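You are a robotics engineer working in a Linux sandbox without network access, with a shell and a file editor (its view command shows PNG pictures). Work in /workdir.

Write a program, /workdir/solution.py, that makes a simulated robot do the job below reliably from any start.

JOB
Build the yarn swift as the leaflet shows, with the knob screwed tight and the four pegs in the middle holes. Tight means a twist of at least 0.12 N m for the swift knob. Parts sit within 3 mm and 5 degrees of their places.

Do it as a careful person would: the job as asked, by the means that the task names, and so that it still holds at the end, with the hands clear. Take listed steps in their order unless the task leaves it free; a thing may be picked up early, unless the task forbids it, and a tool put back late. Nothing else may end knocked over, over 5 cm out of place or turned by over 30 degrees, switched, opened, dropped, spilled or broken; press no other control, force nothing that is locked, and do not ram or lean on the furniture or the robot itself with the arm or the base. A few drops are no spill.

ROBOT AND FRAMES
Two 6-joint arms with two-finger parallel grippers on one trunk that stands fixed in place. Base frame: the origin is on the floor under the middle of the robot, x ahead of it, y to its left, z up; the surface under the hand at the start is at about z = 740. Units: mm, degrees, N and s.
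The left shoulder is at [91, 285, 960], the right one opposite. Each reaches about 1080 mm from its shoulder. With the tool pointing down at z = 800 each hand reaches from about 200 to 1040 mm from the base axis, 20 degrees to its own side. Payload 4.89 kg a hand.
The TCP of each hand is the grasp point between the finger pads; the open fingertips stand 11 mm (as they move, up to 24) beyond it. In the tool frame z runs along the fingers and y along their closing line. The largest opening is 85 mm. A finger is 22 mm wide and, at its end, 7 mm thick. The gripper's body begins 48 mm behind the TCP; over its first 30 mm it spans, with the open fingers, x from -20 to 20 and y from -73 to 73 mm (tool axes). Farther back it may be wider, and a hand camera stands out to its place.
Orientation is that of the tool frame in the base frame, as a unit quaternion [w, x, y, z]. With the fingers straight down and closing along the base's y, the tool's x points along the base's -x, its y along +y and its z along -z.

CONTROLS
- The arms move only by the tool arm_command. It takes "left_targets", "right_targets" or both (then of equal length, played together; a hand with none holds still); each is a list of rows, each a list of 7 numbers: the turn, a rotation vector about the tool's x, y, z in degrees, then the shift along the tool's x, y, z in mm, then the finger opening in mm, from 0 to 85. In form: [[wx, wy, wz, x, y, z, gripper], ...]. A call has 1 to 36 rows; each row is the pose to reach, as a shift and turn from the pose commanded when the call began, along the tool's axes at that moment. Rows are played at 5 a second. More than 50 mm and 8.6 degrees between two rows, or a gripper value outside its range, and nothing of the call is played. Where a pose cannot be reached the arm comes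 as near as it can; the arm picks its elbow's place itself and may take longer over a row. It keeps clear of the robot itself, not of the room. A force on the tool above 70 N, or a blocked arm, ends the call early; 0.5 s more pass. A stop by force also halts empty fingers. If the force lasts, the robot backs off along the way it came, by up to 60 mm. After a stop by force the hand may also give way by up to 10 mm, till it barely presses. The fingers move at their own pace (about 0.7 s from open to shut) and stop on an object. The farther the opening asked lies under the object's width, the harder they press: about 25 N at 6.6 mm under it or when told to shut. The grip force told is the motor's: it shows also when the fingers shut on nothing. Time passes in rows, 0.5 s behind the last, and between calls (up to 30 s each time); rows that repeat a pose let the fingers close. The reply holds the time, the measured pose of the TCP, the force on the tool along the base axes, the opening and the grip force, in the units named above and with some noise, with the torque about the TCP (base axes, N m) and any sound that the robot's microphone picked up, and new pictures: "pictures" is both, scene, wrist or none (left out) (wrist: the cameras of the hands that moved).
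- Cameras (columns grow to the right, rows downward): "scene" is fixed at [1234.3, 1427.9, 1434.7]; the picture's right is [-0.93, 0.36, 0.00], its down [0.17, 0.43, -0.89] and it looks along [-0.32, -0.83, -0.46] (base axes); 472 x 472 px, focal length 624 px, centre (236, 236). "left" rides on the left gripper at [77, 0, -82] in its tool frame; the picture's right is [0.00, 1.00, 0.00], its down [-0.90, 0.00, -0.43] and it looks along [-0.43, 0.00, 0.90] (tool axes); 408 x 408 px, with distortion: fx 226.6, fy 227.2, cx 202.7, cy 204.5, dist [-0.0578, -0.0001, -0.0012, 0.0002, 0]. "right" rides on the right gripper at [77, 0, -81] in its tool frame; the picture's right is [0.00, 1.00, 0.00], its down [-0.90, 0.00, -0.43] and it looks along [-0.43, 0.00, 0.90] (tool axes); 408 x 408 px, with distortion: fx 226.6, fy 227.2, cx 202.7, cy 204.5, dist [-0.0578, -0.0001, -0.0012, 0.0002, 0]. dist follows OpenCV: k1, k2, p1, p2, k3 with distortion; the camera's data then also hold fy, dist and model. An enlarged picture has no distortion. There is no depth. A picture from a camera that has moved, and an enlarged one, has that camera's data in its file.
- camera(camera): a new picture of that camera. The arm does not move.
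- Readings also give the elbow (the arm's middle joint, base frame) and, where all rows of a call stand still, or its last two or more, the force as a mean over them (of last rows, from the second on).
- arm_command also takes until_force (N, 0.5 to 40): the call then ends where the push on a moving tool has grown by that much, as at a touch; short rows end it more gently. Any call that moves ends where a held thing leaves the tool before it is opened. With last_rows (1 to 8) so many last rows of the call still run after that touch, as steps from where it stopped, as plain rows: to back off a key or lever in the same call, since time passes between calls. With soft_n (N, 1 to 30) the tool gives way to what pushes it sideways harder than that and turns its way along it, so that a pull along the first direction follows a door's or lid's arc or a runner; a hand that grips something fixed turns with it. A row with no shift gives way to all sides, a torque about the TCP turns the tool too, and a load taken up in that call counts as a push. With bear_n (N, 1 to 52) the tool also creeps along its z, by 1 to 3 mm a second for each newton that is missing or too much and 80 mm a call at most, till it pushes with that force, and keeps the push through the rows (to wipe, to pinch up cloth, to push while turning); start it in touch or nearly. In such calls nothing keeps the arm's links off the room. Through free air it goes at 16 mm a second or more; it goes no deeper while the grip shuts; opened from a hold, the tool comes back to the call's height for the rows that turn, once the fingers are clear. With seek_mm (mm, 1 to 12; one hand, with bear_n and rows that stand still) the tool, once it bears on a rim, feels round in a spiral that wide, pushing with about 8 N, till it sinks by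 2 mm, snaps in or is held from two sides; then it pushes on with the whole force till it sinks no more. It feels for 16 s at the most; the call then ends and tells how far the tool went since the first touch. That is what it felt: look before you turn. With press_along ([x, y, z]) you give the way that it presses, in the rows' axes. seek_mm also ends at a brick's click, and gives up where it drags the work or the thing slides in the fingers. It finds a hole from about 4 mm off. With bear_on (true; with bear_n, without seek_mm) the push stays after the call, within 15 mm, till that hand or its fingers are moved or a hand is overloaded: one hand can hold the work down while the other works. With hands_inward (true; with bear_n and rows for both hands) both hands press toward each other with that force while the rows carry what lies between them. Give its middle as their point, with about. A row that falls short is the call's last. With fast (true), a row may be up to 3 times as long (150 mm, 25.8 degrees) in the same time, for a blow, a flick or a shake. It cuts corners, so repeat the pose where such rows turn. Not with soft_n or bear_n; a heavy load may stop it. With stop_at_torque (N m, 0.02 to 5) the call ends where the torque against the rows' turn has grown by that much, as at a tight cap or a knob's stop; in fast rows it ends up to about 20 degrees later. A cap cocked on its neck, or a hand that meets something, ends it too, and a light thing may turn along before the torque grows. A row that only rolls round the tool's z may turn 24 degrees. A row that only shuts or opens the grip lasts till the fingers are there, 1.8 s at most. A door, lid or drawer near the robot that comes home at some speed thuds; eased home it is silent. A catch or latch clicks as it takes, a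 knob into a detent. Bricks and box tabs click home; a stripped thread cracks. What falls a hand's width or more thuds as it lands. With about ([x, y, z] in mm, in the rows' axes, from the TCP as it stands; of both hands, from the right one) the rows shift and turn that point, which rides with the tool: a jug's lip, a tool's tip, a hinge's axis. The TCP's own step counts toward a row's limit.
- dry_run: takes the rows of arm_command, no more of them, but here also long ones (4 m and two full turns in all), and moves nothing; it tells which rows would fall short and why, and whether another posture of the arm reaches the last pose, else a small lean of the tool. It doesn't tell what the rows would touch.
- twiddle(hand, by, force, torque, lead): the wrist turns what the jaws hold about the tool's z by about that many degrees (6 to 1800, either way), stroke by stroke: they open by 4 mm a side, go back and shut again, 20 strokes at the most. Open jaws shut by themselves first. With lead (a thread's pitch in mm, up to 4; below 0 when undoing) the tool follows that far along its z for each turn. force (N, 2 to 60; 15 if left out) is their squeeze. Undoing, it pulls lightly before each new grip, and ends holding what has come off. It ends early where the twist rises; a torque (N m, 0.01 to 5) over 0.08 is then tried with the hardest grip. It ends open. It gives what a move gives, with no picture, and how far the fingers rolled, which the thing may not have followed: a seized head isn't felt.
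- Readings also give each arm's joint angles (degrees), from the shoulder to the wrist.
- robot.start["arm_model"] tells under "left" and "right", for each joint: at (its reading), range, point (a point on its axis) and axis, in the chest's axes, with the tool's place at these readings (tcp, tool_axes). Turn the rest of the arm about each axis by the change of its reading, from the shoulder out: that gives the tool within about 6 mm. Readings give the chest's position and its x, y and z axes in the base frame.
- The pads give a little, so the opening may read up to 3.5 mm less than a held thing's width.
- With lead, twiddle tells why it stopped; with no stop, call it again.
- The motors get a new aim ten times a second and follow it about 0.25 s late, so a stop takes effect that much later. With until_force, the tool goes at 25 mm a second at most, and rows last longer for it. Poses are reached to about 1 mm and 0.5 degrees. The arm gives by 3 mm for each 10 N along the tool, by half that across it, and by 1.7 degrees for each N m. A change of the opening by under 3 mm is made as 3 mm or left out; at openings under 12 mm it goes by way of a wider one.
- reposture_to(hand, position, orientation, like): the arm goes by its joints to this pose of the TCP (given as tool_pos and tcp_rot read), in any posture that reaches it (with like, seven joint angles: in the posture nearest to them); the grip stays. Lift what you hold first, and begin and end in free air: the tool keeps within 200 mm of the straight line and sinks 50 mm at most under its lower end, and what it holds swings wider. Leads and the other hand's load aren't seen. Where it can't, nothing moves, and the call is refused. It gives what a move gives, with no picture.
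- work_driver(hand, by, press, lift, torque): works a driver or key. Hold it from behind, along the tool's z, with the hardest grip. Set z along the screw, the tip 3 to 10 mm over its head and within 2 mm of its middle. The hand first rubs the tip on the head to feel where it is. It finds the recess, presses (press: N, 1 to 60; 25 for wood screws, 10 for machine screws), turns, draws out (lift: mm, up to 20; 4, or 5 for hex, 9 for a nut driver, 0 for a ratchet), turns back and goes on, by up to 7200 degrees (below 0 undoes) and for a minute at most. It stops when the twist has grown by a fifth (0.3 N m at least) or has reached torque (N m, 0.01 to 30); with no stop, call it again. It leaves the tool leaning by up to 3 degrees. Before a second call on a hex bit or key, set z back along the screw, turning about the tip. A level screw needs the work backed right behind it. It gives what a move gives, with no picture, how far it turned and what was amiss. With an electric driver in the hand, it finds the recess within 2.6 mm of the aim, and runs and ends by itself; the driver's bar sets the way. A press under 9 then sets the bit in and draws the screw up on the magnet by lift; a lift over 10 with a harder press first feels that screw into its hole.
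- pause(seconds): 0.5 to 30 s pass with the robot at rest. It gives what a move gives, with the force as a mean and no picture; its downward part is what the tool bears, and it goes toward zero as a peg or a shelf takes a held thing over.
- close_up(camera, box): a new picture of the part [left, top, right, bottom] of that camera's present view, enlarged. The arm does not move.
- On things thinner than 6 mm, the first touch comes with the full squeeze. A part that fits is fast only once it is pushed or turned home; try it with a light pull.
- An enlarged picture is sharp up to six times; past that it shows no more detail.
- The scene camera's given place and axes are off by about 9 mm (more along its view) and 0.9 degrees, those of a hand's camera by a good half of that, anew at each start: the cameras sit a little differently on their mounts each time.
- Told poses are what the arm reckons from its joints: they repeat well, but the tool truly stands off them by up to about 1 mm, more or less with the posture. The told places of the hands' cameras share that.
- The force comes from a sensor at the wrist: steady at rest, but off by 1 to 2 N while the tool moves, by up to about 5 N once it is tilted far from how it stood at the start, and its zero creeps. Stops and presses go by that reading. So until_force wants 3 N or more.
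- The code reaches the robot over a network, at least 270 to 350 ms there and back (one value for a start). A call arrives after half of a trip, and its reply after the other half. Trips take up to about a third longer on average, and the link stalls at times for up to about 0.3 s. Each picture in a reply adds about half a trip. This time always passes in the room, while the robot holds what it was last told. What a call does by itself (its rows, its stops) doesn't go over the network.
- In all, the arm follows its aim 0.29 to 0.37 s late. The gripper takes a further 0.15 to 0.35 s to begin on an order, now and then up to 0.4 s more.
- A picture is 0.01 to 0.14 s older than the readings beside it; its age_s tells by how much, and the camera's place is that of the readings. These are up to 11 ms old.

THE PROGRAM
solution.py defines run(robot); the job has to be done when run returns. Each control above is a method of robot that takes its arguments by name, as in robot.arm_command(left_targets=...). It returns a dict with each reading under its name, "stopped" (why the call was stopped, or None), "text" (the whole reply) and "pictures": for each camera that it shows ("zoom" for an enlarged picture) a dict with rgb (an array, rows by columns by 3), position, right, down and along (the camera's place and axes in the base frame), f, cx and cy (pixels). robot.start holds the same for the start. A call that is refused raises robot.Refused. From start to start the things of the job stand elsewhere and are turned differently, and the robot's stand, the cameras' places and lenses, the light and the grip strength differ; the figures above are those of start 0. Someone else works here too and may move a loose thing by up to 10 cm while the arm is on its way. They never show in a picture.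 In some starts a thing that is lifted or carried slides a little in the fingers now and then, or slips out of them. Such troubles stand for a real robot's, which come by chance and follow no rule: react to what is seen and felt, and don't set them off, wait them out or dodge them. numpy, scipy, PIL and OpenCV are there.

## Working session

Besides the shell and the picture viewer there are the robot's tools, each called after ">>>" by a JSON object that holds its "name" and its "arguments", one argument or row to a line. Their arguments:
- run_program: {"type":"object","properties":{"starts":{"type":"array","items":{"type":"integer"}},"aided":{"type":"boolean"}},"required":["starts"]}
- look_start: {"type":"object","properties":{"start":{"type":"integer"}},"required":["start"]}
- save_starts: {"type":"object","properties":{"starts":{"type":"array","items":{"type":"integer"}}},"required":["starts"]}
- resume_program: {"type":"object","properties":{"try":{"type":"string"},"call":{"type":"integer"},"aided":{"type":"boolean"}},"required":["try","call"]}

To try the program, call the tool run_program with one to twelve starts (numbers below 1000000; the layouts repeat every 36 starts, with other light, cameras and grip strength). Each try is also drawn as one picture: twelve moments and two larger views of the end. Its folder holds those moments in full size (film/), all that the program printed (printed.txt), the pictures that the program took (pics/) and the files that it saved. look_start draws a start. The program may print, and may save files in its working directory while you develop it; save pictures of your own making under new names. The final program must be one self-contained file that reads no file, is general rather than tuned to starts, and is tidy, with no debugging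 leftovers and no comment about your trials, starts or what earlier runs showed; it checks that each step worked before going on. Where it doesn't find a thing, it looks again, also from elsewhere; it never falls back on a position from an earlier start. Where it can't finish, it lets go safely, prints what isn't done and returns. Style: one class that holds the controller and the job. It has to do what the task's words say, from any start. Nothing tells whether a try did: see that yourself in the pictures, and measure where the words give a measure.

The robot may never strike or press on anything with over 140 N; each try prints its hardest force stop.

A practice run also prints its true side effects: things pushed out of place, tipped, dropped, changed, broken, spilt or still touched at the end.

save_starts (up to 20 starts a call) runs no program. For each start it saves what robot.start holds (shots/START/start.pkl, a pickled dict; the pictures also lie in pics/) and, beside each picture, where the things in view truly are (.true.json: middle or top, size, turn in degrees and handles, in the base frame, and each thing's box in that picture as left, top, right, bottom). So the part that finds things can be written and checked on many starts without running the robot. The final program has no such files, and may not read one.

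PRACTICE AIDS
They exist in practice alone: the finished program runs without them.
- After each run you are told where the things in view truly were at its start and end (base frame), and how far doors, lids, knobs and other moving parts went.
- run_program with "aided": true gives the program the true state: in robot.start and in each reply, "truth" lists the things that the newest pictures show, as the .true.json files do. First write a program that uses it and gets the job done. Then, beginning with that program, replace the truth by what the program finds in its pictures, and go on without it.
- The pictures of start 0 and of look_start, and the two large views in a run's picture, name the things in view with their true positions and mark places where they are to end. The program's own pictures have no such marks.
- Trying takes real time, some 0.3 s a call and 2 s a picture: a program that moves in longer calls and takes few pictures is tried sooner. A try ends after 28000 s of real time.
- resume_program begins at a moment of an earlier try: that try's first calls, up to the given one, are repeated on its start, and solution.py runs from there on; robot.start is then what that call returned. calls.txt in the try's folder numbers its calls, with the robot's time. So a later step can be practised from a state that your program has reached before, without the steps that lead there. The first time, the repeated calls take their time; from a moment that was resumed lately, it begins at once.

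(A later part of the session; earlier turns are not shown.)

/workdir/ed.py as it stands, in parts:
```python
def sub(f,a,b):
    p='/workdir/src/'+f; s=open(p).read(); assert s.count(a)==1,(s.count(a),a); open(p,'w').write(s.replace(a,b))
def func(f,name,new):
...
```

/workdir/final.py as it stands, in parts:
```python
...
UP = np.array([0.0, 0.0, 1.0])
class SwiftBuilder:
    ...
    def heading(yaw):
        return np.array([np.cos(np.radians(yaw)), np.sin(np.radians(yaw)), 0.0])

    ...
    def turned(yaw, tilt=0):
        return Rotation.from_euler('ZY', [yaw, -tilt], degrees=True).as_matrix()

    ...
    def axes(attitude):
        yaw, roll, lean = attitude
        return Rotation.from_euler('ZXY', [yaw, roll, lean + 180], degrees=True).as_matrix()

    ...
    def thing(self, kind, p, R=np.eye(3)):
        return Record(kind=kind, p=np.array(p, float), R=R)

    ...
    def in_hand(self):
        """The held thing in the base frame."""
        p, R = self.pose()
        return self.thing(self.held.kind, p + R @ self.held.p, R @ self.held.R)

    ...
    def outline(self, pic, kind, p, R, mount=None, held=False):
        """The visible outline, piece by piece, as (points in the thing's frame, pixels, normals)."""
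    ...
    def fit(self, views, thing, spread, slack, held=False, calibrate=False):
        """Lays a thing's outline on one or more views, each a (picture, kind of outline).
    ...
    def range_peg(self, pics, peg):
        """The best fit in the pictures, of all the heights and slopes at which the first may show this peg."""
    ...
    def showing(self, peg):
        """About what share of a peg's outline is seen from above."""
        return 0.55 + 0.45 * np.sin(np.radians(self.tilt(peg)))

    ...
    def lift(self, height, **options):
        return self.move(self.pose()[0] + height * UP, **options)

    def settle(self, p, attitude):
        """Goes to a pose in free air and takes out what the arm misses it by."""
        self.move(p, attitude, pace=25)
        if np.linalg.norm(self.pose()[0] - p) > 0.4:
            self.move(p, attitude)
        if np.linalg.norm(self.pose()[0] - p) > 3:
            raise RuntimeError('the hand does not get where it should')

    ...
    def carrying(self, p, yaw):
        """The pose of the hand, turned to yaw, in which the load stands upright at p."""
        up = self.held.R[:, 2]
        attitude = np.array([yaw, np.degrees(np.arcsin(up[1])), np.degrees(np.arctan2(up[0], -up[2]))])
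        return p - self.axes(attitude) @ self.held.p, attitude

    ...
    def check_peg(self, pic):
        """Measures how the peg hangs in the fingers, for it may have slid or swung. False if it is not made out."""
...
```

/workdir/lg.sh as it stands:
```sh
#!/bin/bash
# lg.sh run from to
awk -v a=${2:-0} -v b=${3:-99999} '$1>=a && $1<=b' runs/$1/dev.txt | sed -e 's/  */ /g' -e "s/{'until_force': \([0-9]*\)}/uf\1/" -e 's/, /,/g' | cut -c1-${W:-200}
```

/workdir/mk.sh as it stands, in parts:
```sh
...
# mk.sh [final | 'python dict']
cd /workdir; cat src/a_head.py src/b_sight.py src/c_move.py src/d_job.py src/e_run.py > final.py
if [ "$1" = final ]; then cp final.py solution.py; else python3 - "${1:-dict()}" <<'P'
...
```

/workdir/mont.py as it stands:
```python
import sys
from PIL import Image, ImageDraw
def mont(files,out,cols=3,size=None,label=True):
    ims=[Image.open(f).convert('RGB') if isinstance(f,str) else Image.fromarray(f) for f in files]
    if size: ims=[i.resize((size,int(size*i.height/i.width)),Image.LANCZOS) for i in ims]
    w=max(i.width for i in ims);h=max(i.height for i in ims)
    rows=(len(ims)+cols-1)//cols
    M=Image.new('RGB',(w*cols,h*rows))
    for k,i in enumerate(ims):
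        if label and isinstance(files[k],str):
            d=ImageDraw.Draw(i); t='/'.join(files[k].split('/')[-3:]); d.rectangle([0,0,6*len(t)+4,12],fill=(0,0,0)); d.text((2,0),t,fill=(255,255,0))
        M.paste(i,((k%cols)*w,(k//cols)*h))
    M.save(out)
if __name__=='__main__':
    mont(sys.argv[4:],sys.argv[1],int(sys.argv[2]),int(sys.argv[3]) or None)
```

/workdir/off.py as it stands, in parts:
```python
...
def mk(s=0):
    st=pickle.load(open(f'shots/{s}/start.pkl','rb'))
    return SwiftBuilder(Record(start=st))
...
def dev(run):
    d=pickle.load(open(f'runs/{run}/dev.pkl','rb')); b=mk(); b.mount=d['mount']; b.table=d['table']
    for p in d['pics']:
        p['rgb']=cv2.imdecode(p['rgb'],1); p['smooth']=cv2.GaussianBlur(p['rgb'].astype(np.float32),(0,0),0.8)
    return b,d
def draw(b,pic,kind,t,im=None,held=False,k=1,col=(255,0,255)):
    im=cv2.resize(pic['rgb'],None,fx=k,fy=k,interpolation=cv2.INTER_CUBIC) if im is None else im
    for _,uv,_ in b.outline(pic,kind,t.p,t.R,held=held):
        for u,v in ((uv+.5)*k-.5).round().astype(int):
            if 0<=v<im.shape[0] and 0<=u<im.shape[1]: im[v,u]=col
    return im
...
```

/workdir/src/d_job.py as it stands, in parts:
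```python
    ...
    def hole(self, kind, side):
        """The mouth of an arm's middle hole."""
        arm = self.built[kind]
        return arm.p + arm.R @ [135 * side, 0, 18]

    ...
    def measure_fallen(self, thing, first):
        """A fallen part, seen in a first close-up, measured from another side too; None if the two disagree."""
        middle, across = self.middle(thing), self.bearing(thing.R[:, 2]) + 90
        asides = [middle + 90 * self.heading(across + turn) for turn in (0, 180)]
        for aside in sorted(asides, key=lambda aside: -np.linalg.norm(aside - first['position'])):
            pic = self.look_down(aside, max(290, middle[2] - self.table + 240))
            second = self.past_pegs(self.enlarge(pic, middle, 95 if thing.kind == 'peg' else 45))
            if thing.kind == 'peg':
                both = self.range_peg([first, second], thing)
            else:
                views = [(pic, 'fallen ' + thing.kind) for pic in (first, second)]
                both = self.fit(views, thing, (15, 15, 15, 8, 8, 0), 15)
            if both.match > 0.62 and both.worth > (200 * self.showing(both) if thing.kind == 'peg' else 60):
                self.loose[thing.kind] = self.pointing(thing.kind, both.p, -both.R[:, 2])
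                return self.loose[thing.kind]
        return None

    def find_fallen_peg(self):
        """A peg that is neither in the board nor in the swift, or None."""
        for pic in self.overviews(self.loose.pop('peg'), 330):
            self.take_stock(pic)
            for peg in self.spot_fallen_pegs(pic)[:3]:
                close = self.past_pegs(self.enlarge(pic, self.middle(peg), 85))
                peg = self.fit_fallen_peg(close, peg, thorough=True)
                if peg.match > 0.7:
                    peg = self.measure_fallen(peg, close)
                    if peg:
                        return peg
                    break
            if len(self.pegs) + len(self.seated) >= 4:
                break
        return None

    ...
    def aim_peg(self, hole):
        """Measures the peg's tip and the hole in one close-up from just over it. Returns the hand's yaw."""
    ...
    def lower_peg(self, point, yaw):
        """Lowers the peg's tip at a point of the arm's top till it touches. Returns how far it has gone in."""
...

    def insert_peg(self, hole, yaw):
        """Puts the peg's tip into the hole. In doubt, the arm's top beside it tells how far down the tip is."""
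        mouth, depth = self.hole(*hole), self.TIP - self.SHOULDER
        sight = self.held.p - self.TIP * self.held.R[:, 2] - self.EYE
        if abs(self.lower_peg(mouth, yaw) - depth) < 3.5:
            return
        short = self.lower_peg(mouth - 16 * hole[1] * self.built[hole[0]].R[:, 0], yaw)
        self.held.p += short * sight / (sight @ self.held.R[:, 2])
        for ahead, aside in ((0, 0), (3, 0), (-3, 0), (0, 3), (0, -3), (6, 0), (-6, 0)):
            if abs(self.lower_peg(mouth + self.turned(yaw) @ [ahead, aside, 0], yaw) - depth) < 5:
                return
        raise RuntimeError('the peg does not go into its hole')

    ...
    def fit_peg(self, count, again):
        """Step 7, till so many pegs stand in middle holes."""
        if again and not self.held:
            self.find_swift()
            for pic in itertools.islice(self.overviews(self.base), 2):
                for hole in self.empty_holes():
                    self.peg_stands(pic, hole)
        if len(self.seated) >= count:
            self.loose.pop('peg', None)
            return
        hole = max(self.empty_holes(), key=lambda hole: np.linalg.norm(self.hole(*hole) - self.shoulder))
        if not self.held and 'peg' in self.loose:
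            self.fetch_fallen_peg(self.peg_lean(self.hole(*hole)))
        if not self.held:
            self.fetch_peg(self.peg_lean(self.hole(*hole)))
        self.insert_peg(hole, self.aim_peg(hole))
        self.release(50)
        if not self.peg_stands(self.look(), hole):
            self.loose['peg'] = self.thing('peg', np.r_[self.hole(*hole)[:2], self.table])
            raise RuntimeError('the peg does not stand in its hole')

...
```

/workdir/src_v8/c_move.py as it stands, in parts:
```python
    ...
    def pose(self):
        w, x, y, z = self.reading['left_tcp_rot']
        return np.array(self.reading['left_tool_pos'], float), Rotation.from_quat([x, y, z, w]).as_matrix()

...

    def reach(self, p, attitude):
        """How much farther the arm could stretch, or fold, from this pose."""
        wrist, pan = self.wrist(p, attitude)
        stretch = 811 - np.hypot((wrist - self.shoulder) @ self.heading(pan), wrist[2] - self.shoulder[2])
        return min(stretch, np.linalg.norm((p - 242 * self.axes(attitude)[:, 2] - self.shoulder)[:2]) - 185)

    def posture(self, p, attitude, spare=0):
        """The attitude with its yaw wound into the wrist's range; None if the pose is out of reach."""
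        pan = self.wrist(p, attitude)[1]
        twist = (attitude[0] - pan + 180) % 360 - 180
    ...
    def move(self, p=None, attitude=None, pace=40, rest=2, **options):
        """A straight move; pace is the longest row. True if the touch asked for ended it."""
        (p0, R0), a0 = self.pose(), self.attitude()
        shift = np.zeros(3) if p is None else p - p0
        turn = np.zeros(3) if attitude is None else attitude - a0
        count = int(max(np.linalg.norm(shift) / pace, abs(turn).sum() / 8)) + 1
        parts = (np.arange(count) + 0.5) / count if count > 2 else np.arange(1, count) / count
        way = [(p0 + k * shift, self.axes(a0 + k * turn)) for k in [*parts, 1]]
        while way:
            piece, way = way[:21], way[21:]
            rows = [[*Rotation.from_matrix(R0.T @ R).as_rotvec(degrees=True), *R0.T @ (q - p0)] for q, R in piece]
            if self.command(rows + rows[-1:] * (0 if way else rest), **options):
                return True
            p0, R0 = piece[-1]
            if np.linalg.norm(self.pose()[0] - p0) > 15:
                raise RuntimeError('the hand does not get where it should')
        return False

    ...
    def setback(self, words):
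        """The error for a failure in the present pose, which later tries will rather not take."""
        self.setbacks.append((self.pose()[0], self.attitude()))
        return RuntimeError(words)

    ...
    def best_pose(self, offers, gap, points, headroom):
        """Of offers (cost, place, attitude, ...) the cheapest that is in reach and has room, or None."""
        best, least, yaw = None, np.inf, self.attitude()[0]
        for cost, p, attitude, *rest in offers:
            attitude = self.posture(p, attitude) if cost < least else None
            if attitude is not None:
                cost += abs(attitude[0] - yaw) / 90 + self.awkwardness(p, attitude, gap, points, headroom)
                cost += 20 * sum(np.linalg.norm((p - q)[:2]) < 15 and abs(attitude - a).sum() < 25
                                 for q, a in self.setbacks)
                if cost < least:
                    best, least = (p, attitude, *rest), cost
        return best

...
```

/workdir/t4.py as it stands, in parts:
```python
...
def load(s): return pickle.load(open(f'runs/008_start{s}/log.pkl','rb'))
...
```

View /workdir/tmp/m.png

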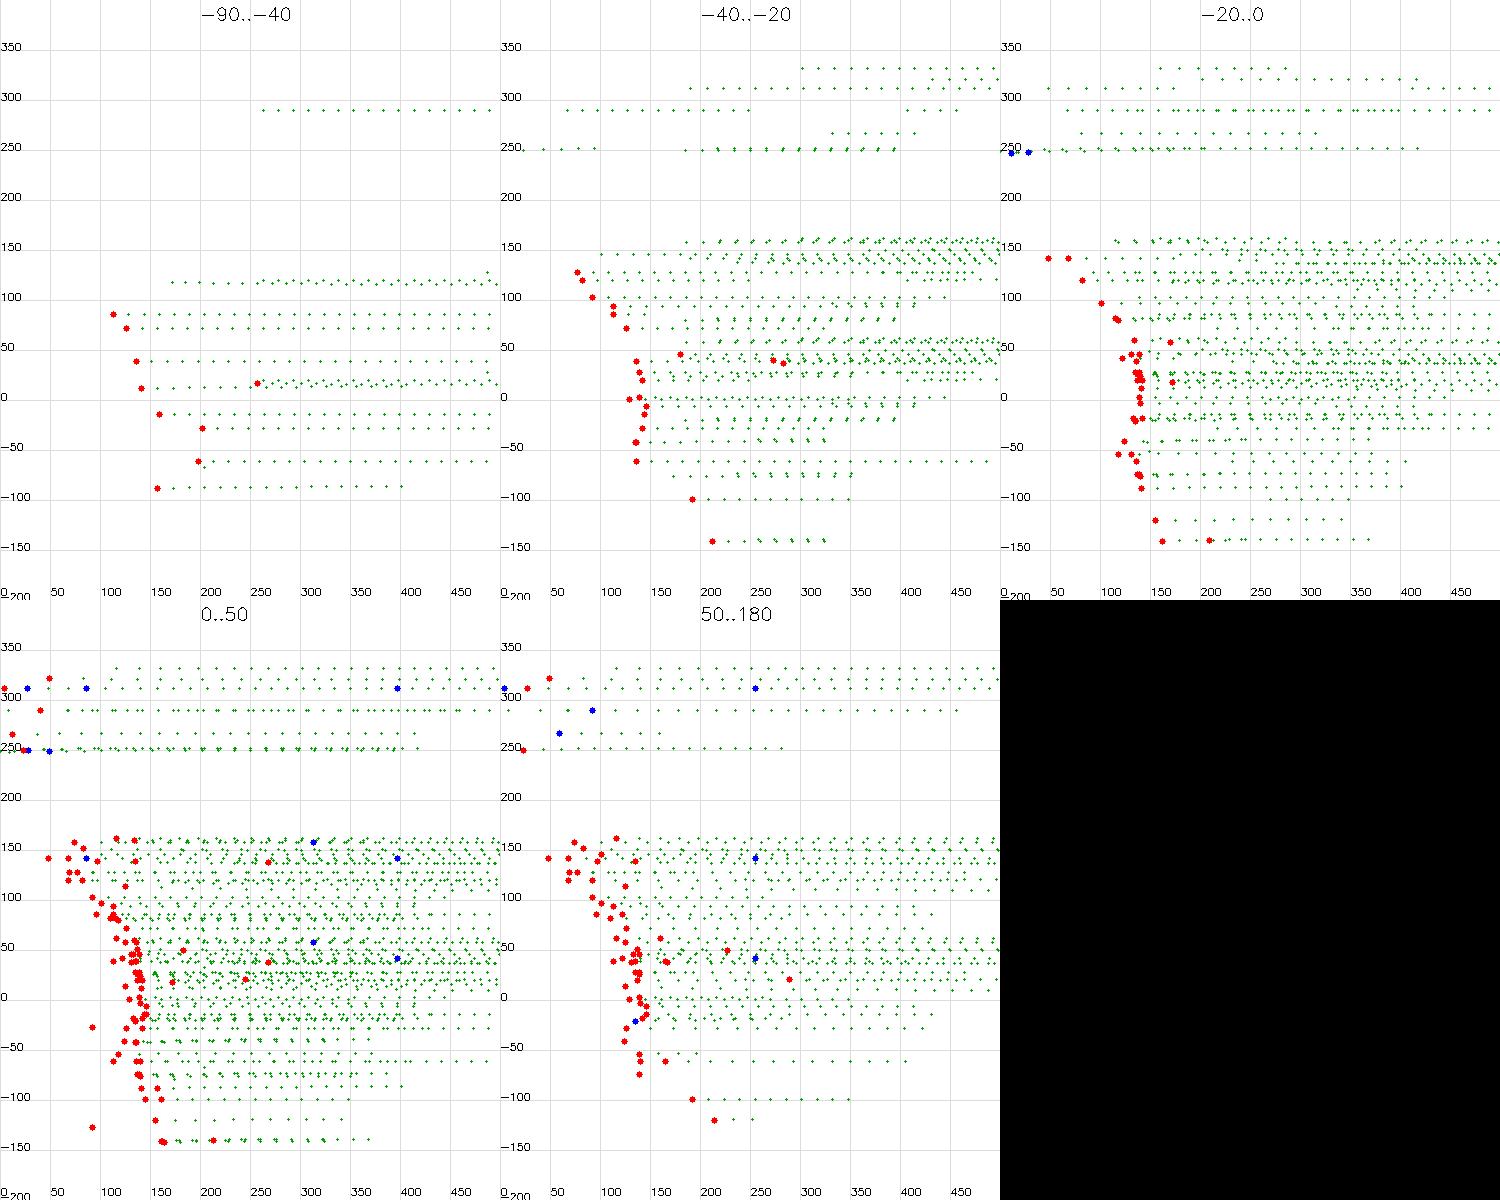

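```bash
cd /workdir; cat > e9.py <<'E'
from ed import *
func('c_move.py','reach','''
    def reach(self, p, attitude):
        """How much farther the arm could stretch, or fold, from this pose."""
        wrist, pan = self.wrist(p, attitude)
        out, up = (wrist - self.shoulder) @ self.heading(pan), wrist[2] - self.shoulder[2]
        fold = np.hypot(out, max(up, 0)) + min(up + 20, 0) / 2 - 160
        swing = np.linalg.norm((p - 242 * self.axes(attitude)[:, 2] - self.shoulder)[:2]) - 185
        return min(811 - np.hypot(out, up), fold, swing)
''')
sub('c_move.py',"""> 15:
                raise RuntimeError('the hand does not get where it should')""","""> 15:
                raise self.setback('the hand does not get where it should')""")
sub('c_move.py',"""> 3:
            raise RuntimeError('the hand does not get where it should')""","""> 3:
            raise self.setback('the hand does not get where it should')""")
sub('c_move.py',"""                cost += 20 * sum(np.linalg.norm((p - q)[:2]) < 15 and abs(attitude - a).sum() < 25
                                 for q, a in self.setbacks)
                if cost < least:
""","""                failures = sum(np.linalg.norm((p - q)[:2]) < 15 and abs(attitude - a).sum() < 25
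                               for q, a in self.setbacks)
                cost += 20 * failures
                if cost < least and failures < 3:
""")
sub('d_job.py',"if peg.match > 0.7:\n                    peg = self.measure_fallen","if peg.match > 0.75:\n                    peg = self.measure_fallen")
sub('d_job.py',"""            if thing.kind == 'peg':
                both = self.range_peg([first, second], thing)
            else:
                views = [(pic, 'fallen ' + thing.kind) for pic in (first, second)]
                both = self.fit(views, thing, (15, 15, 15, 8, 8, 0), 15)
            if both.match > 0.62 and both.worth > (200 * self.showing(both) if thing.kind == 'peg' else 60):
""","""            if thing.kind == 'peg':
                both = self.range_peg([first, second], thing)
                agree = both.match > 0.72 and both.worth > 250 * self.showing(both)
            else:
                views = [(pic, 'fallen ' + thing.kind) for pic in (first, second)]
                both = self.fit(views, thing, (15, 15, 15, 8, 8, 0), 15)
                agree = both.match > 0.62 and both.worth > 60
            if agree:
""")
func('d_job.py','insert_peg','''
    def insert_peg(self, hole, yaw, slid):
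        """Puts the peg's tip into the hole. In doubt, the arm's top beside it tells how far down the tip is."""
        mouth, depth = self.hole(*hole), self.TIP - self.SHOULDER
        sight = self.held.p - self.TIP * self.held.R[:, 2] - self.EYE
        if not slid and abs(self.lower_peg(mouth, yaw) - depth) < 3.5:
            return
        short = self.lower_peg(mouth - 16 * hole[1] * self.built[hole[0]].R[:, 0], yaw)
        self.held.p += short * sight / (sight @ self.held.R[:, 2])
        for ahead, aside in ((0, 0), (3, 0), (-3, 0), (0, 3), (0, -3), (6, 0), (-6, 0)):
            if abs(self.lower_peg(mouth + self.turned(yaw) @ [ahead, aside, 0], yaw) - depth) < 5:
                return
        raise RuntimeError('the peg does not go into its hole')
''')
sub('d_job.py',"""        self.insert_peg(hole, self.aim_peg(hole))
""","""        gripped = self.held.p
        yaw = self.aim_peg(hole)
        self.insert_peg(hole, yaw, slid=again or np.linalg.norm(self.held.p - gripped) > 6)
""")
E
python3 e9.py; ./mk.sh; python3 - <<'E'
import pickle
exec(open('off.py').read())
b=mk(); b.shoulder=np.array([59.9,419.9,960.1])
P=pickle.load(open('tmp/P.pkl','rb'))
bad=[(round(b.reach(q,a)),round(np.linalg.norm((q-b.shoulder)[:2])),tw,lean) for ok,r,z,pan,re_,j6,tw,lean,q,a in P if not ok and not j6 and b.reach(q,a)>0]
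print(sorted(bad)[::-1]); print(b.reach(np.array([508,388,765.]),(180,0,50)),b.reach(np.array([508,388,796.]),(180,0,50)))
E
grep -h "check_peg" runs/06[123]*/dev.txt | grep True | sed -e 's/.*m[01]\.[0-9]* \[//' -e 's/\].*//' | awk '{printf "%d\n", ($3<0?-$3:$3)}' | sort -n | uniq -c
```

```text
2225 final.py
[(141, 200, 150, -45), (130, 200, 0, 55), (126, 215, 150, -45), (116, 200, 165, -45), (111, 200, 150, -45), (98, 260, 120, -45), (86, 170, 0, 55), (73, 200, 0, 40), (49, 185, 165, -20), (39, 170, 0, 25), (39, 170, 0, 25), (39, 170, 0, 25), (39, 170, 0, 25), (38, 305, 90, -45), (34, 215, -150, -45), (34, 215, -150, -45), (34, 215, -150, -45), (34, 215, -150, -45), (30, 170, 0, 40), (26, 245, 120, -20), (20, 215, 150, -20), (18, 305, -90, 55), (17, 170, 120, -20), (14, 200, -150, -20), (14, 200, -150, -20), (14, 200, -150, -20), (14, 200, -150, -20), (13, 230, 45, 25), (13, 230, 45, 25), (13, 230, 45, 25), (13, 230, 45, 25), (13, 170, 120, -45), (13, 170, 120, -45), (12, 230, -150, -45), (12, 215, 45, 25), (12, 215, 45, 25), (12, 215, 45, 25), (12, 215, 45, 25), (12, 200, 0, 25), (10, 425, 90, 55), (9, 275, 90, 25), (9, 260, 45, 55), (9, 260, 45, 55), (9, 260, 45, 55), (9, 260, 45, 55), (9, 245, 45, 40), (9, 245, 45, 40), (9, 245, 45, 40), (9, 245, 45, 40), (5, 500, 120, 55), (0, 185, 120, 0), (0, 185, 90, 0), (0, 185, 0, 0), (0, 185, -150, 0)]
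-45.951189650215014 -30.451189650215014
    132 0
     10 1
      1 9
      1 11
      1 13
```

```bash
cd /workdir; python3 - <<'E'
from ed import *
func('d_job.py','lower_peg','''
    def lower_peg(self, point, yaw, hover=9):
        """Lowers the peg's tip at a point of the arm's top till it touches. Returns how far it has gone in."""
        over = point + (self.TIP + hover) * UP
        if self.in_hand().p[2] < over[2]:
            self.lift(over[2] - self.in_hand().p[2], pace=4)
        self.settle(*self.carrying(over, yaw))
        if not self.lift(-35 - hover, pace=2, until_force=4):
            raise RuntimeError('the peg has missed the arm')
        return point[2] + self.TIP - self.in_hand().p[2] - self.YIELD
''')
sub('d_job.py',"self.built[hole[0]].R[:, 0], yaw)\n        self.held.p +=","self.built[hole[0]].R[:, 0], yaw, hover=20)\n        self.held.p +=")
E
grep "check_peg" runs/06[123]*/dev.txt | grep True | grep -E -- ' -?(9|1[0-9])\.[0-9]\] \[' | cut -c1-150; ./mk.sh "dict(resume=('063_start197', 599.3))"
```

```text
runs/061_start162/dev.txt: 643.2 check_peg 85 True 72 m0.81 [ -0.4   0.1 -11.6] [ 0.2 -2.8  0. ]
runs/061_start162/dev.txt: 664.6 check_peg 87 True 72 m0.93 [0.4 0.8 9.4] [0.4 8.7 0. ]
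runs/063_start197/dev.txt: 634.2 check_peg 81 True 143 m0.78 [  0.4   0.7 -13.6] [-0.1  2.7  0. ]
snap 8 None 599.3 ['227 599.3 s arm_command\n'] 229
2225 final.py
```

```bash
cd /workdir; sed -n 224,232p runs/063_start197/calls.txt; W=200 ./lg.sh 061_start162 636 700; python3 - <<'E'
exec(open('off.py').read())
ims=[]
for run,i in (('063_start197',81),('061_start162',85),('061_start162',87)):
    b,d=dev(run); p=d['pics'][i]
    fs=[f for f in d['fits'] if f['views'][0][0]==i and f['who']=='trial']
    f=max(fs,key=lambda f:f['match']); b.mount=f['mount']
    im=draw(b,p,'peg',fs[0]['thing'],held=True,k=3,col=(0,255,255)); im=draw(b,p,'peg',f['res'],im,held=True,k=3)
    ims.append(im[450:1150,400:850])
cv2.imwrite('tmp/m.png',np.hstack(ims)[...,::-1])
E
```

```text
224 590.0 s arm_command
225 595.0 s arm_command
226 597.1 s arm_command
227 599.3 s arm_command
228 599.6 s camera
229 600.2 s close_up
230 604.4 s arm_command
231 606.6 s arm_command
232 607.0 s camera
 640.0 cmd travel<aim_peg<fit_peg [757.6,142.4,958.9] [110. 0. 11.] g 18.4 F [-0.8,-0.1,-0.7] load [757.7 142.8 951.2] 
 640.0 check_peg 84 True 26 m0.81 [-0.3 -0.2 -0.3] [-0.4 -7.1 0. ]
 643.2 cmd travel<aim_peg<fit_peg [758.1,141.6,960.4] [110. 0. 4.] g 18.4 F [-0.5,0.0,-0.4] load [757.5 142.7 952.4] 
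 643.2 check_peg 85 True 72 m0.81 [ -0.4 0.1 -11.6] [ 0.2 -2.8 0. ]
 643.2 fit#593 fit_built_arms [(85,'arm')] m0.75 n3 [848.9 240.9 786.4] d [-0.4 -0.9 -0.1] [ 0. 0. -0.4]
 643.2 fit#594 fit_built_arms [(85,'arm')] m0.80 n5 [847.6 241.1 786.5] d [-0.2 -0.8 -0. ] [ 0. 0. -0.5]
 643.2 fit#595 aim_peg [(85,'peg'),(86,'peg')] m0.56 n2 [757.1 142.8 941.5] d [0. 0. 0.7] [-0.1 -1.3 -0. ]
 643.2 fit#596 aim_peg [(86,'arm')] m1.00 n2 [847.8 240.8 786.3] d [ 0.1 0.4 -0.2] [ 0. 0. -0.1]
 649.2 cmd settle<lower_peg<insert_peg [758.6,138.0,954.0] [110. -0. -0.] g 18.4 F [-0.5,0.0,-0.1] load [757.3 140.5 935.2] 
 650.8 cmd settle<lower_peg<insert_peg [758.6,138.1,954.1] [110. -0. -0.] g 18.4 F [-0.3,0.3,-0.3] load [757.3 140.6 935.3] 
 656.0 cmd lower_peg<insert_peg<fit_peg [759.1,137.4,914.7] [110. 0. -0.] g 18.4 F [-0.6,-0.1,0.5] uf4 load [757.6 139.9 896. ] 
 658.0 cmd lower_peg<insert_peg<fit_peg [759.2,137.2,911.3] [110. 0. -0.] g 18.4 F [-0.6,-0.4,3.4] uf4 load [757.8 139.7 892.5] 
 658.0 !!!!! RuntimeError('the peg has missed the arm')
 662.0 cmd draw_back<build<run [758.7,138.0,953.8] [110. 0. -0.] g 18.4 F [-0.5,0.1,-0.2] uf10 load [757.2 140.5 935.1] 
 663.1 cmd travel<aim_peg<fit_peg [758.3,137.9,983.2] [110. 1. -1.] g 18.4 F [-0.3,0.2,-0.5] load [756.8 140.4 964.5] 
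 664.6 cmd travel<aim_peg<fit_peg [757.7,141.2,971.0] [110. -0. -0.] g 18.4 F [-0.5,0.1,-0.2] load [756.4 143.6 952.2] 
 664.6 check_peg 87 True 72 m0.93 [0.4 0.8 9.4] [0.4 8.7 0. ]
 669.8 cmd travel<aim_peg<fit_peg [757.0,142.3,962.0] [110. 0. 8.] g 18.4 F [-0.5,0.1,-0.5] load [756.6 144.3 952.2] 
 669.8 check_peg 88 True 72 m0.93 [-0. -0.2 0.3] [ 0.5 6.7 -0.1]
 674.9 cmd travel<aim_peg<fit_peg [756.0,144.1,962.0] [110. 1. 15.] g 18.4 F [-0.5,-0.1,-1.2] load [755.8 144.6 952.4] 
 674.9 check_peg 89 True 26 m0.80 [ 0.1 -0.3 0.3] [ 0.2 -5.9 -0. ]
 678.0 cmd travel<aim_peg<fit_peg [757.3,142.8,961.5] [110. 1. 9.] g 18.4 F [-0.5,0.4,-0.9] load [756.9 144. 952.3] 
 678.0 check_peg 90 True 26 m0.82 [-0.1 0.1 0.1] [-0.1 -1.6 0. ]
 678.0 fit#793 fit_built_arms [(90,'arm')] m0.67 n3 [849.1 241. 786.2] d [-0.8 -1. -0.3] [ 0. 0. -0.]
 678.0 fit#794 fit_built_arms [(90,'arm')] m0.76 n3 [848.5 241.2 786.1] d [-0.7 0.2 -0.4] [ 0. 0. -0.2]
 678.0 fit#795 aim_peg [(90,'peg'),(91,'peg')] m0.74 n2 [756.8 144.1 952.5] d [0. 0. 0.2] [-0.8 -8.2 0. ]
 678.0 fit#796 aim_peg [(91,'arm')] m1.00 n2 [848.5 241.2 786.3] d [-0.1 0. -0.2] [0. 0. 0.]
 682.1 cmd settle<lower_peg<insert_peg [758.5,137.9,942.6] [110. 0. -0.] g 18.4 F [-0.6,0.0,-0.1] load [757.6 140.7 934. ] 
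 683.6 cmd settle<lower_peg<insert_peg [759.1,138.5,943.9] [110. 0. -0.] g 18.4 F [-0.6,-0.1,-0.3] load [758.2 141.3 935.3] 
 688.6 cmd lower_peg<insert_peg<fit_peg [759.2,138.1,911.9] [110. 0. -0.] g 18.4 F [-0.7,-0.1,1.6] uf4 TOUCH load [758.3 140.9 903.3] 
 690.5 cmd set_fingers<release<fit_peg [759.1,138.1,912.0] [110. 0. -0.] g 33.6 F [-0.5,-0.3,0.0] 
 692.6 cmd release<fit_peg<build [759.4,138.4,961.6] [110. 0. -0.] g 33.6 F [-0.4,-0.4,-0.5] 
 692.6 fit#797 peg_stands [(93,'seated peg')] m0.98 n1 [757.5 141.7 907.7] d [-0.5 0.6 -2.3] [-0.4 -0.4 0. ]
 692.6 ===== peg 4 in a middle hole
 696.4 cmd travel<look_down<overviews [522.1,102.5,994.3] [107. 0. 25.] g 33.6 F [-0.3,0.2,-1.5] 
 699.0 cmd set_fingers<look_down<overviews [522.2,102.5,994.2] [107. 0. 25.] g 85.2 F [-0.3,0.3,-1.6] 
```

View /workdir/tmp/m.png

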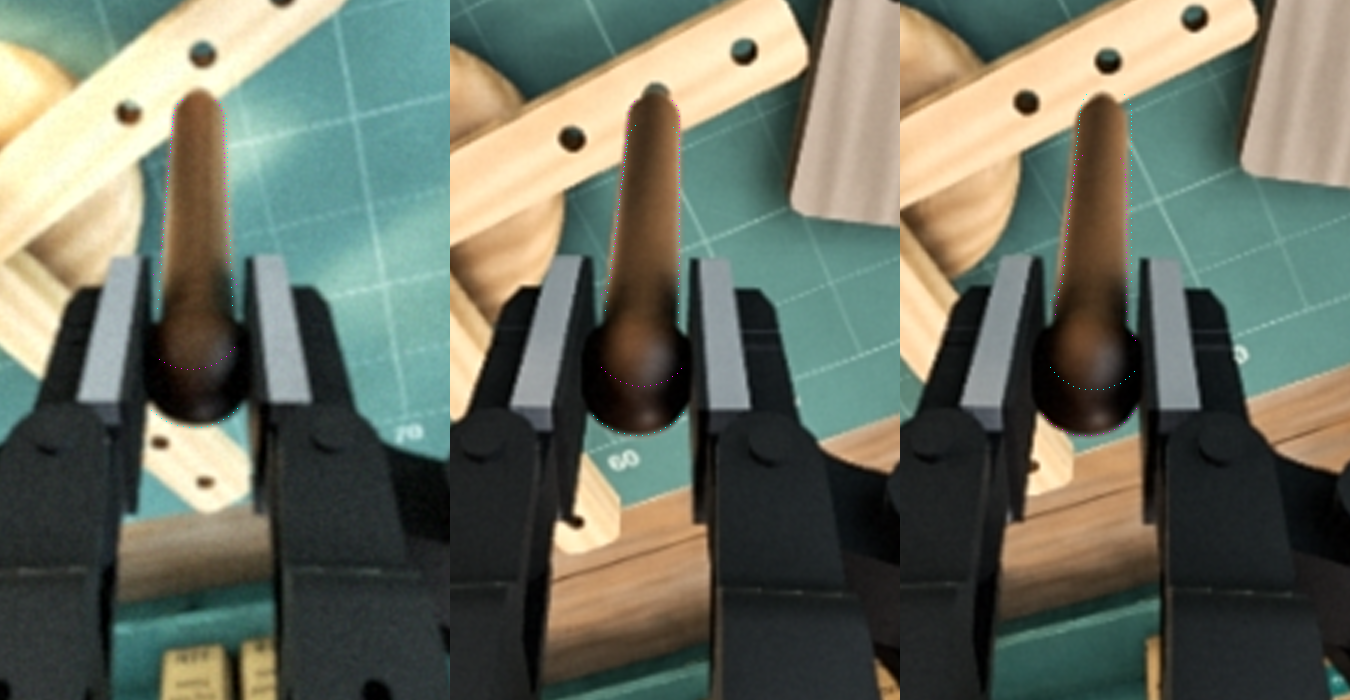

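```bash
cd /workdir; sed -n 120,330p src/b_sight.py; cat t70.py
```

```text
        return eye + (point - eye) * (z - eye[2]) / (point[..., 2:] - eye[2])

    def unhidden(self, pic, with_load=True):
        """Mask of the pixels that neither the hand nor its load covers."""
        p, R = pic['pose']
        half, tip = pic['gap'] / 2, self.fingertip(pic['gap'])
        finger = self.corners([(-11.5, 11.5), (half, half + 14), (tip - 39, tip + 0.5)])
        links = np.vstack([self.corners([(-14, 19), (half + 3, half + 24), (tip - 39, tip - 42)]),
                           self.corners([(-14, 20), (max(half - 20, 6), half + 36), (-52, -60)])])
        palm = self.corners([(-15, 15), (0, 45), (-52, -60)])
        clouds = [p + (c * [1, side, 1]) @ R.T for c in (finger, links, palm) for side in (1, -1)]
        if with_load and pic['load']:
            load = pic['load']
            cloud = self.corners(self.box(load.kind))
            clouds.append(load.p + np.vstack([cloud * [k, 1, 1] for k in (1, 0.6, 0.3)]) @ load.R.T)
        mask = np.ones(pic['rgb'].shape[:2], np.uint8)
        for cloud in clouds + pic.get('covers', []):
            cv2.fillConvexPoly(mask, cv2.convexHull(self.project(pic, cloud).round().astype(np.int32)), 0)
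        return cv2.erode(mask, np.ones((5, 5), np.uint8), borderValue=0)

    def under_cross(self, pic, points):
        """Which of these points the arms on the spindle hide."""
        hidden = np.zeros(len(points), bool)
        for arm, level in itertools.product(filter(None, map(self.built.get, self.ARMS)), (0, 18)):
            local, eye = (points - arm.p) @ arm.R, (self.camera(pic)[0] - arm.p) @ arm.R
            share = (level - local[:, 2:]) / (eye[2] - local[:, 2:])
            hidden |= (share[:, 0] > 0) & (abs(local + share * (eye - local))[:, :2] < (192, 18)).all(1)
        return hidden

    @staticmethod
    def sample(image, uv):
        uv = uv.astype(np.float32)
        return cv2.remap(image, uv[..., 0], uv[..., 1], cv2.INTER_LINEAR)

    def plan_view(self, pic, z, pitch):
        """The picture laid on a level plane: grid points, their colours, and which are seen."""
        eye, axes = self.camera(pic)
        middle = eye + axes[2] * (z - eye[2]) / axes[2][2]
        steps = np.arange(-1.1 * (eye[2] - z), 1.1 * (eye[2] - z), pitch)
        grid = middle + np.stack(np.meshgrid(steps, steps, [0.0]), -1)[:, :, 0]
        uv = self.project(pic, grid)
        return grid, self.sample(pic['smooth'], uv), self.sample(self.unhidden(pic), uv) > 0

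    # ------------------------------------------------------------------ fitting outlines

    def outline(self, pic, kind, p, R, mount=None, held=False):
        """The visible outline, piece by piece, as (points in the thing's frame, pixels, normals)."""
        loops, hulls = [], []
        clouds = [np.vstack([self.ring(r, z, count=120 if r > 30 else 40) for r, z in solid])
                  for solid in self.SOLIDS.get(kind, ())]
        for cloud in [self.corners(self.box(kind))] if kind == 'arm on edge' else clouds:
            uv = self.project(pic, p + cloud @ R.T, mount).astype(np.float32)
            order = cv2.convexHull(uv, returnPoints=False)[:, 0]
            hulls.append(uv[order])
            order = np.r_[order, order[0]]
            way = np.r_[0, np.cumsum(np.linalg.norm(np.diff(uv[order], axis=0), axis=1))]
            at = np.linspace(0, way[-1], int(np.clip(way[-1] / 2, 24, 110)), endpoint=False)
            loops.append(np.stack([np.interp(at, way, column) for column in cloud[order].T], 1))
        eye_height = (self.camera(pic, mount)[0] - p) @ R[:, 2]
        loops += [self.ring(r, z, x, 72 if r > 9 else 24) for x, r, z in self.RIMS.get(kind, ())
                  if (eye_height > z) == (z > 0)]
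        mask, pieces = self.unhidden(pic, not held), []
        for index, points in enumerate(loops):
            uv = self.project(pic, p + points @ R.T, mount)
            along = np.roll(uv, -1, 0) - np.roll(uv, 1, 0)
            normal = along[:, ::-1] * [1, -1] / (np.linalg.norm(along, axis=1)[:, None] + 1e-9)
            keep = self.sample(mask, uv[None])[0] > 0
            if 'fallen' in kind:
                keep &= ~self.under_cross(pic, p + points @ R.T)
            if kind in self.DISCS and not held:
                keep &= ~self.behind_pegs(self.camera(pic)[0], p + points @ R.T)
            for other, hull in enumerate(hulls):
                if other != index < len(hulls):
                    keep &= [cv2.pointPolygonTest(hull, tuple(map(float, q)), True) < -1 for q in uv]
            if keep.sum() >= 8:
                pieces.append((points[keep], uv[keep], normal[keep]))
        if pieces and 'arm' not in kind:
            pieces = [tuple(np.vstack(part) for part in zip(*pieces))]
        return pieces

    @staticmethod
    def edge_image(pic, kind):
        """Hue tells more than brightness for steel, which mirrors, and for a peg that lies in its own shadow."""
        image = pic['smooth']
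        if kind == 'fallen peg':
            r, g, _ = np.moveaxis(image, 2, 0)
            return np.dstack([image, 200 * (r - g) / (r + g + 20)])
        return image - 0.7 * image.mean(2, keepdims=True) if kind == 'spindle' else image

    @staticmethod
    def best_shift(image, uv, normal, reach):
        """The whole-pixel shift that lays an outline best on the picture's edges."""
        pad = ((reach + 1, reach + 1), (reach + 1, reach + 1), (0, 0))
        gy, gx = (np.pad(g, pad) for g in np.gradient(cv2.GaussianBlur(image, (0, 0), 1), axis=(0, 1)))
        score = 0
        for (u, v), (nu, nv) in zip(uv.round().astype(int) + 1, normal):
            window = np.s_[v:v + 2 * reach + 1, u:u + 2 * reach + 1]
            across = np.linalg.norm(gx[window] * nu + gy[window] * nv, axis=2)
            along = np.linalg.norm(gy[window] * nu - gx[window] * nv, axis=2)
            edge = np.maximum(across - along, 0)
            score = score + edge / (edge + 8)
        row, column = np.unravel_index(np.argmax(score), score.shape)
        return np.array([column, row]) - reach

    def edges(self, image, uv, normal, reach):
        """For each outline point: how far along its normal the edge lies, and whether there is one."""
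        steps = np.arange(-reach - 1, reach + 1.01, 0.5)
        line = uv[:, None] + steps[None, :, None] * normal[:, None]
        aside = (normal[:, ::-1] * [1, -1])[:, None]
        left, middle, right = (self.sample(image, line + k * aside) for k in (-1, 0, 1))
        profile = (left + middle + right) / 3
        slope = np.linalg.norm(profile[:, 2:] - profile[:, :-2], axis=2)
        peak = np.zeros(slope.shape, bool)
        peak[:, 1:-1] = (slope[:, 1:-1] >= slope[:, :-2]) & (slope[:, 1:-1] >= slope[:, 2:])
        steps, rows = steps[1:-1], np.arange(len(uv))
        best = np.argmax(slope * peak * np.exp(-0.5 * (steps / reach) ** 2), 1).clip(1, len(steps) - 2)
        a, b, c = (slope[rows, best + k] for k in (-1, 0, 1))
        slant = np.linalg.norm(left - right, axis=2)[rows, best + 1] / 2
        found = peak[rows, best] & (b > 4) & (slant < 0.7 * b)
        return steps[best] + (0.25 * (a - c) / np.minimum(a - 2 * b + c, -1e-6)).clip(-0.5, 0.5), found

    def fit(self, views, thing, spread, slack, held=False, calibrate=False):
        """Lays a thing's outline on one or more views, each a (picture, kind of outline).

        spread tells how far it may lie off (x, y, z and the turns about them, in its own frame),
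        slack how far the first, coarse search goes. The answer also holds the share of the outline
        that lies on edges (match, of the worst view), how many pieces of it do (pieces), and the
        length that does, weighted by that share (worth).
        """
        spread = np.r_[spread, np.array([6, 6, 6, 0.7, 0.7, 0.7]) * calibrate]
        free = np.flatnonzero(spread)

        def state(x):
            change = np.zeros(12)
            change[free] = x * spread[free]
            turn = Rotation.from_rotvec(change[3:6], degrees=True).as_matrix()
            return thing.p + thing.R @ change[:3], thing.R @ turn, self.mount + change[6:]

        def misfit(x, targets):
            p, R, mount = state(x)
            gaps = [((self.project(pic, p + points @ R.T, mount) - goal) * normal).sum(1)
                    for pic, points, goal, normal in targets]
            return np.concatenate([g / np.sqrt(1 + abs(g) / 0.6) for g in gaps] + [x])

        def pieces(x):
            for view, (pic, kind) in enumerate(views):
                for piece in self.outline(pic, kind, *state(x), held):
                    yield (view, pic, self.edge_image(pic, kind), self.scale(pic, thing.p), *piece)

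        x = np.zeros(len(free))
        for stage in range(0 if slack else 1, 5):
            targets = []
            for _, pic, image, scale, points, uv, normal in pieces(x):
                if stage == 0:
                    shift = self.best_shift(image, uv, normal, int(min(slack * scale, 110)) + 1)
                    targets.append((pic, points, uv + shift, normal))
                    continue
                reach = max(2.0, min(scale * (1.6, 1.0, 0.7, 0.5)[stage - 1], 10))
                offset, found = self.edges(image, uv, normal, reach)
                targets.append((pic, points[found], (uv + offset[:, None] * normal)[found], normal[found]))
            if len(free):
                x = least_squares(misfit, x, args=(targets,), max_nfev=15).x
        hits, good, length = [[] for _ in views], 0, 0
        for view, _, image, scale, _, uv, normal in pieces(x):
            near = max(0.8, scale * (1 if views[view][1] == 'fallen peg' else 0.8 if thing.kind == 'knob' else 0.35))
            offset, found = self.edges(image, uv, normal, 2 * near + 0.5)
            if thing.kind in ('peg', 'arm', *self.ARMS) and found.any():
                offset -= np.clip(np.median(offset[found]), -1.2, 1.2)    # blur makes dark things look smaller
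            hit = found & (abs(offset) < near)
            hits[view] += list(hit)
            good += hit.mean() > 0.55
            length += np.linalg.norm(np.diff(uv, axis=0), axis=1).clip(0, 9)[hit[1:]].sum() / scale
        p, R, mount = state(x)
        match = min(np.mean(hit) if len(hit) >= 16 else 0 for hit in hits)
        return Record(kind=thing.kind, p=p, R=R, mount=mount, match=match, pieces=good, worth=match * length)

    # ------------------------------------------------------------------ finding things

    @staticmethod
    def disc_means(image, pitch, inner, outer, sectors=1):
        """Means of the image over the sectors of a ring round each pixel."""
        steps = np.arange(-int(outer / pitch) - 1, int(outer / pitch) + 2) * pitch
        x, y = np.meshgrid(steps, steps)
        inside = (np.hypot(x, y) >= inner) & (np.hypot(x, y) <= outer)
        sector = (np.arctan2(y, x) / (2 * np.pi) * sectors + 0.5) % sectors // 1
        kernels = [(inside & (sector == k)).astype(np.float32) for k in range(sectors)]
        return np.array([cv2.filter2D(image, -1, kernel / kernel.sum()) for kernel in kernels])

    @staticmethod
    def peaks(score, grid, apart, floor, count):
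        rows, columns = np.nonzero((score == ndimage.maximum_filter(score, apart)) & (score > floor))
        order = np.argsort(-score[rows, columns])[:count]
        return grid[rows[order], columns[order]]

    def round_spots(self, pic, kind, z, count):
        """Middles of the likeliest pale round patches of this part's size at height z."""
        radius = self.SIZE[kind][0] / 2
        pitch = radius / 7
        grid, colour, seen = self.plan_view(pic, z, pitch)
        colour = np.sqrt(colour + 10)
        inside = self.disc_means(colour, pitch, 0.55 * radius, 0.9 * radius, 8)
        around = self.disc_means(colour, pitch, 1.12 * radius, 1.45 * radius, 8)
        r, g, _ = np.moveaxis(inside ** 2, 3, 0)
        pale = (r > 0.88 * g) & (r > 100)
        score = np.sort(np.linalg.norm(around - inside, axis=3) * pale, 0)[2:5].mean(0)
        score -= 0.7 * np.linalg.norm(inside.std(0), axis=2) + (pale.sum(0) < 7) * 9
        if kind != 'base':
            bore = inside.mean(0) - self.disc_means(colour, pitch, 0, 3.5)[0]
            score += np.minimum(bore.mean(2), 3) * (score > 0)
        score *= self.disc_means(seen.astype(np.float32), pitch, 0, 1.3 * radius)[0] > 0.85
        return self.peaks(score, grid, 9, 0.5, count)
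from off import *
import glob
old={}; exec(open('tmp/final_old.py').read(),old)
for r in sorted(glob.glob('runs/047_*')+glob.glob('runs/061_*')+glob.glob('runs/052_*')):
    b,d=dev(r[5:]); L=open(r+'/dev.txt').read().split('\n'); out=[]; fresh=False
    for l in L:
        if 'take<take<' in l: fresh=True
        if 'check_peg' in l and fresh:
            fresh=False; pid=int(l.split()[2]); pic=d['pics'][pid]
            g=[f for f in d['fits'] if f['who']=='trial' and f['views'][0][0]==pid][0]['thing']
            res=[]
            for fn in (old['SwiftBuilder'].check_peg,SwiftBuilder.check_peg):
                got=[]; b.in_hand=lambda:g; b.note_in_hand=got.append; fn(b,pic)
                res.append('%.0f/%.0f'%((got[0].p-g.p)[2],np.linalg.norm(Rotation.from_matrix(g.R.T@got[0].R).as_rotvec(degrees=True)[:2])) if got else 'NO')
            out.append((res[0] if res[0]==res[1] else '>'.join(res)).replace('-0','0'))
    print(r[5:],' '.join(out))
```

```bash
cd /workdir; grep "check_peg" runs/*/dev.txt | grep True | grep -E -- ' -?([4-9]|1[0-9]|2[0-9])\.[0-9]\] \[' | sed 's/  */ /g' | cut -c1-110; grep -c check_peg runs/*/dev.txt | awk -F: '{s+=$2} END{print s}'
```

```text
runs/036_start50/dev.txt: 734.0 check_peg 105 True 41 m0.83 [ 0. 0. -6.9] [0.5 1.5 0. ]
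runs/040_start75/dev.txt: 842.2 check_peg 108 True 41 m0.85 [-0. 0.2 -8.8] [-0.5 2.3 -0. ]
runs/052_start122/dev.txt: 658.6 check_peg 95 True 41 m0.82 [-0.9 -0.2 8.7] [-0.3 -2.5 -0. ]
runs/061_start162/dev.txt: 643.2 check_peg 85 True 72 m0.81 [ -0.4 0.1 -11.6] [ 0.2 -2.8 0. ]
runs/061_start162/dev.txt: 664.6 check_peg 87 True 72 m0.93 [0.4 0.8 9.4] [0.4 8.7 0. ]
runs/063_start197/dev.txt: 634.2 check_peg 81 True 143 m0.78 [ 0.4 0.7 -13.6] [-0.1 2.7 0. ]
352
```

```bash
cd /workdir; export OMP_NUM_THREADS=1 OPENBLAS_NUM_THREADS=1; cat > t85.py <<'E'
from off import *
ims=[]
for run,i in (('036_start50',105),('040_start75',108),('052_start122',95),('061_start162',85),('063_start197',81)):
    b,d=dev(run); p=d['pics'][i]
    fs=[f for f in d['fits'] if f['views'][0][0]==i and f['who']=='trial']; g=fs[0]['thing']; b.mount=fs[0]['mount']
    row=[]
    for s in range(-14,15,2):
        f=b.fit([(p,'peg')],b.thing('peg',g.p-s*UP,g.R),(0.5,0.3,2,2,2,0),0,held=True); row.append('%d:%.2f/%d'%(-(f.p-g.p)[2],f.match,f.worth))
    print(run,' '.join(row))
    got=[]; b.in_hand=lambda:g; b.note_in_hand=got.append; b.check_peg(p)
    im=cv2.resize(p['rgb'],None,fx=3,fy=3,interpolation=cv2.INTER_CUBIC)
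    for t,c in ((g,(0,255,255)),(got[0],(255,0,255))):
        for _,uv,_ in b.outline(p,'peg',t.p,t.R,held=True):
            for q in ((uv+.5)*3-.5).round().astype(int): cv2.circle(im,tuple(map(int,q)),1,c,-1)
    ims.append(im[400:1000,450:780])
cv2.imwrite('tmp/m.png',np.hstack(ims)[...,::-1])
E
python3 t85.py
```

```text
036_start50 -14:0.60/26 -10:0.65/33 -10:0.61/30 -8:0.63/32 -5:0.76/47 -5:0.78/53 -2:0.67/36 0:0.71/45 2:0.69/46 3:0.67/43 4:0.76/55 7:0.81/61 7:0.78/53 11:0.57/30 14:0.63/38
040_start75 -13:0.54/26 -12:0.61/37 -9:0.59/32 -7:0.58/35 -6:0.57/34 -3:0.62/37 0:0.75/57 0:0.76/61 3:0.78/62 3:0.79/63 8:0.83/69 8:0.88/84 8:0.89/87 12:0.68/49 15:0.64/47
052_start122 -14:0.64/42 -12:0.61/35 -8:0.66/42 -8:0.68/45 -4:0.60/33 -3:0.54/28 -3:0.59/36 0:0.64/42 0:0.66/47 0:0.67/48 5:0.53/31 6:0.48/25 10:0.46/23 10:0.46/22 14:0.50/27
061_start162 -12:0.69/36 -12:0.65/31 -9:0.57/24 -7:0.62/29 -6:0.58/26 -2:0.55/28 0:0.68/38 0:0.68/41 0:0.72/45 4:0.58/32 5:0.56/32 10:0.67/44 11:0.70/45 12:0.70/48 13:0.65/37
063_start197 -15:0.69/35 -11:0.69/36 -11:0.69/37 -6:0.60/28 -6:0.57/25 -3:0.59/26 0:0.74/46 0:0.72/42 0:0.72/42 4:0.69/40 7:0.77/51 8:0.74/49 10:0.77/51 12:0.74/50 13:0.73/50
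```

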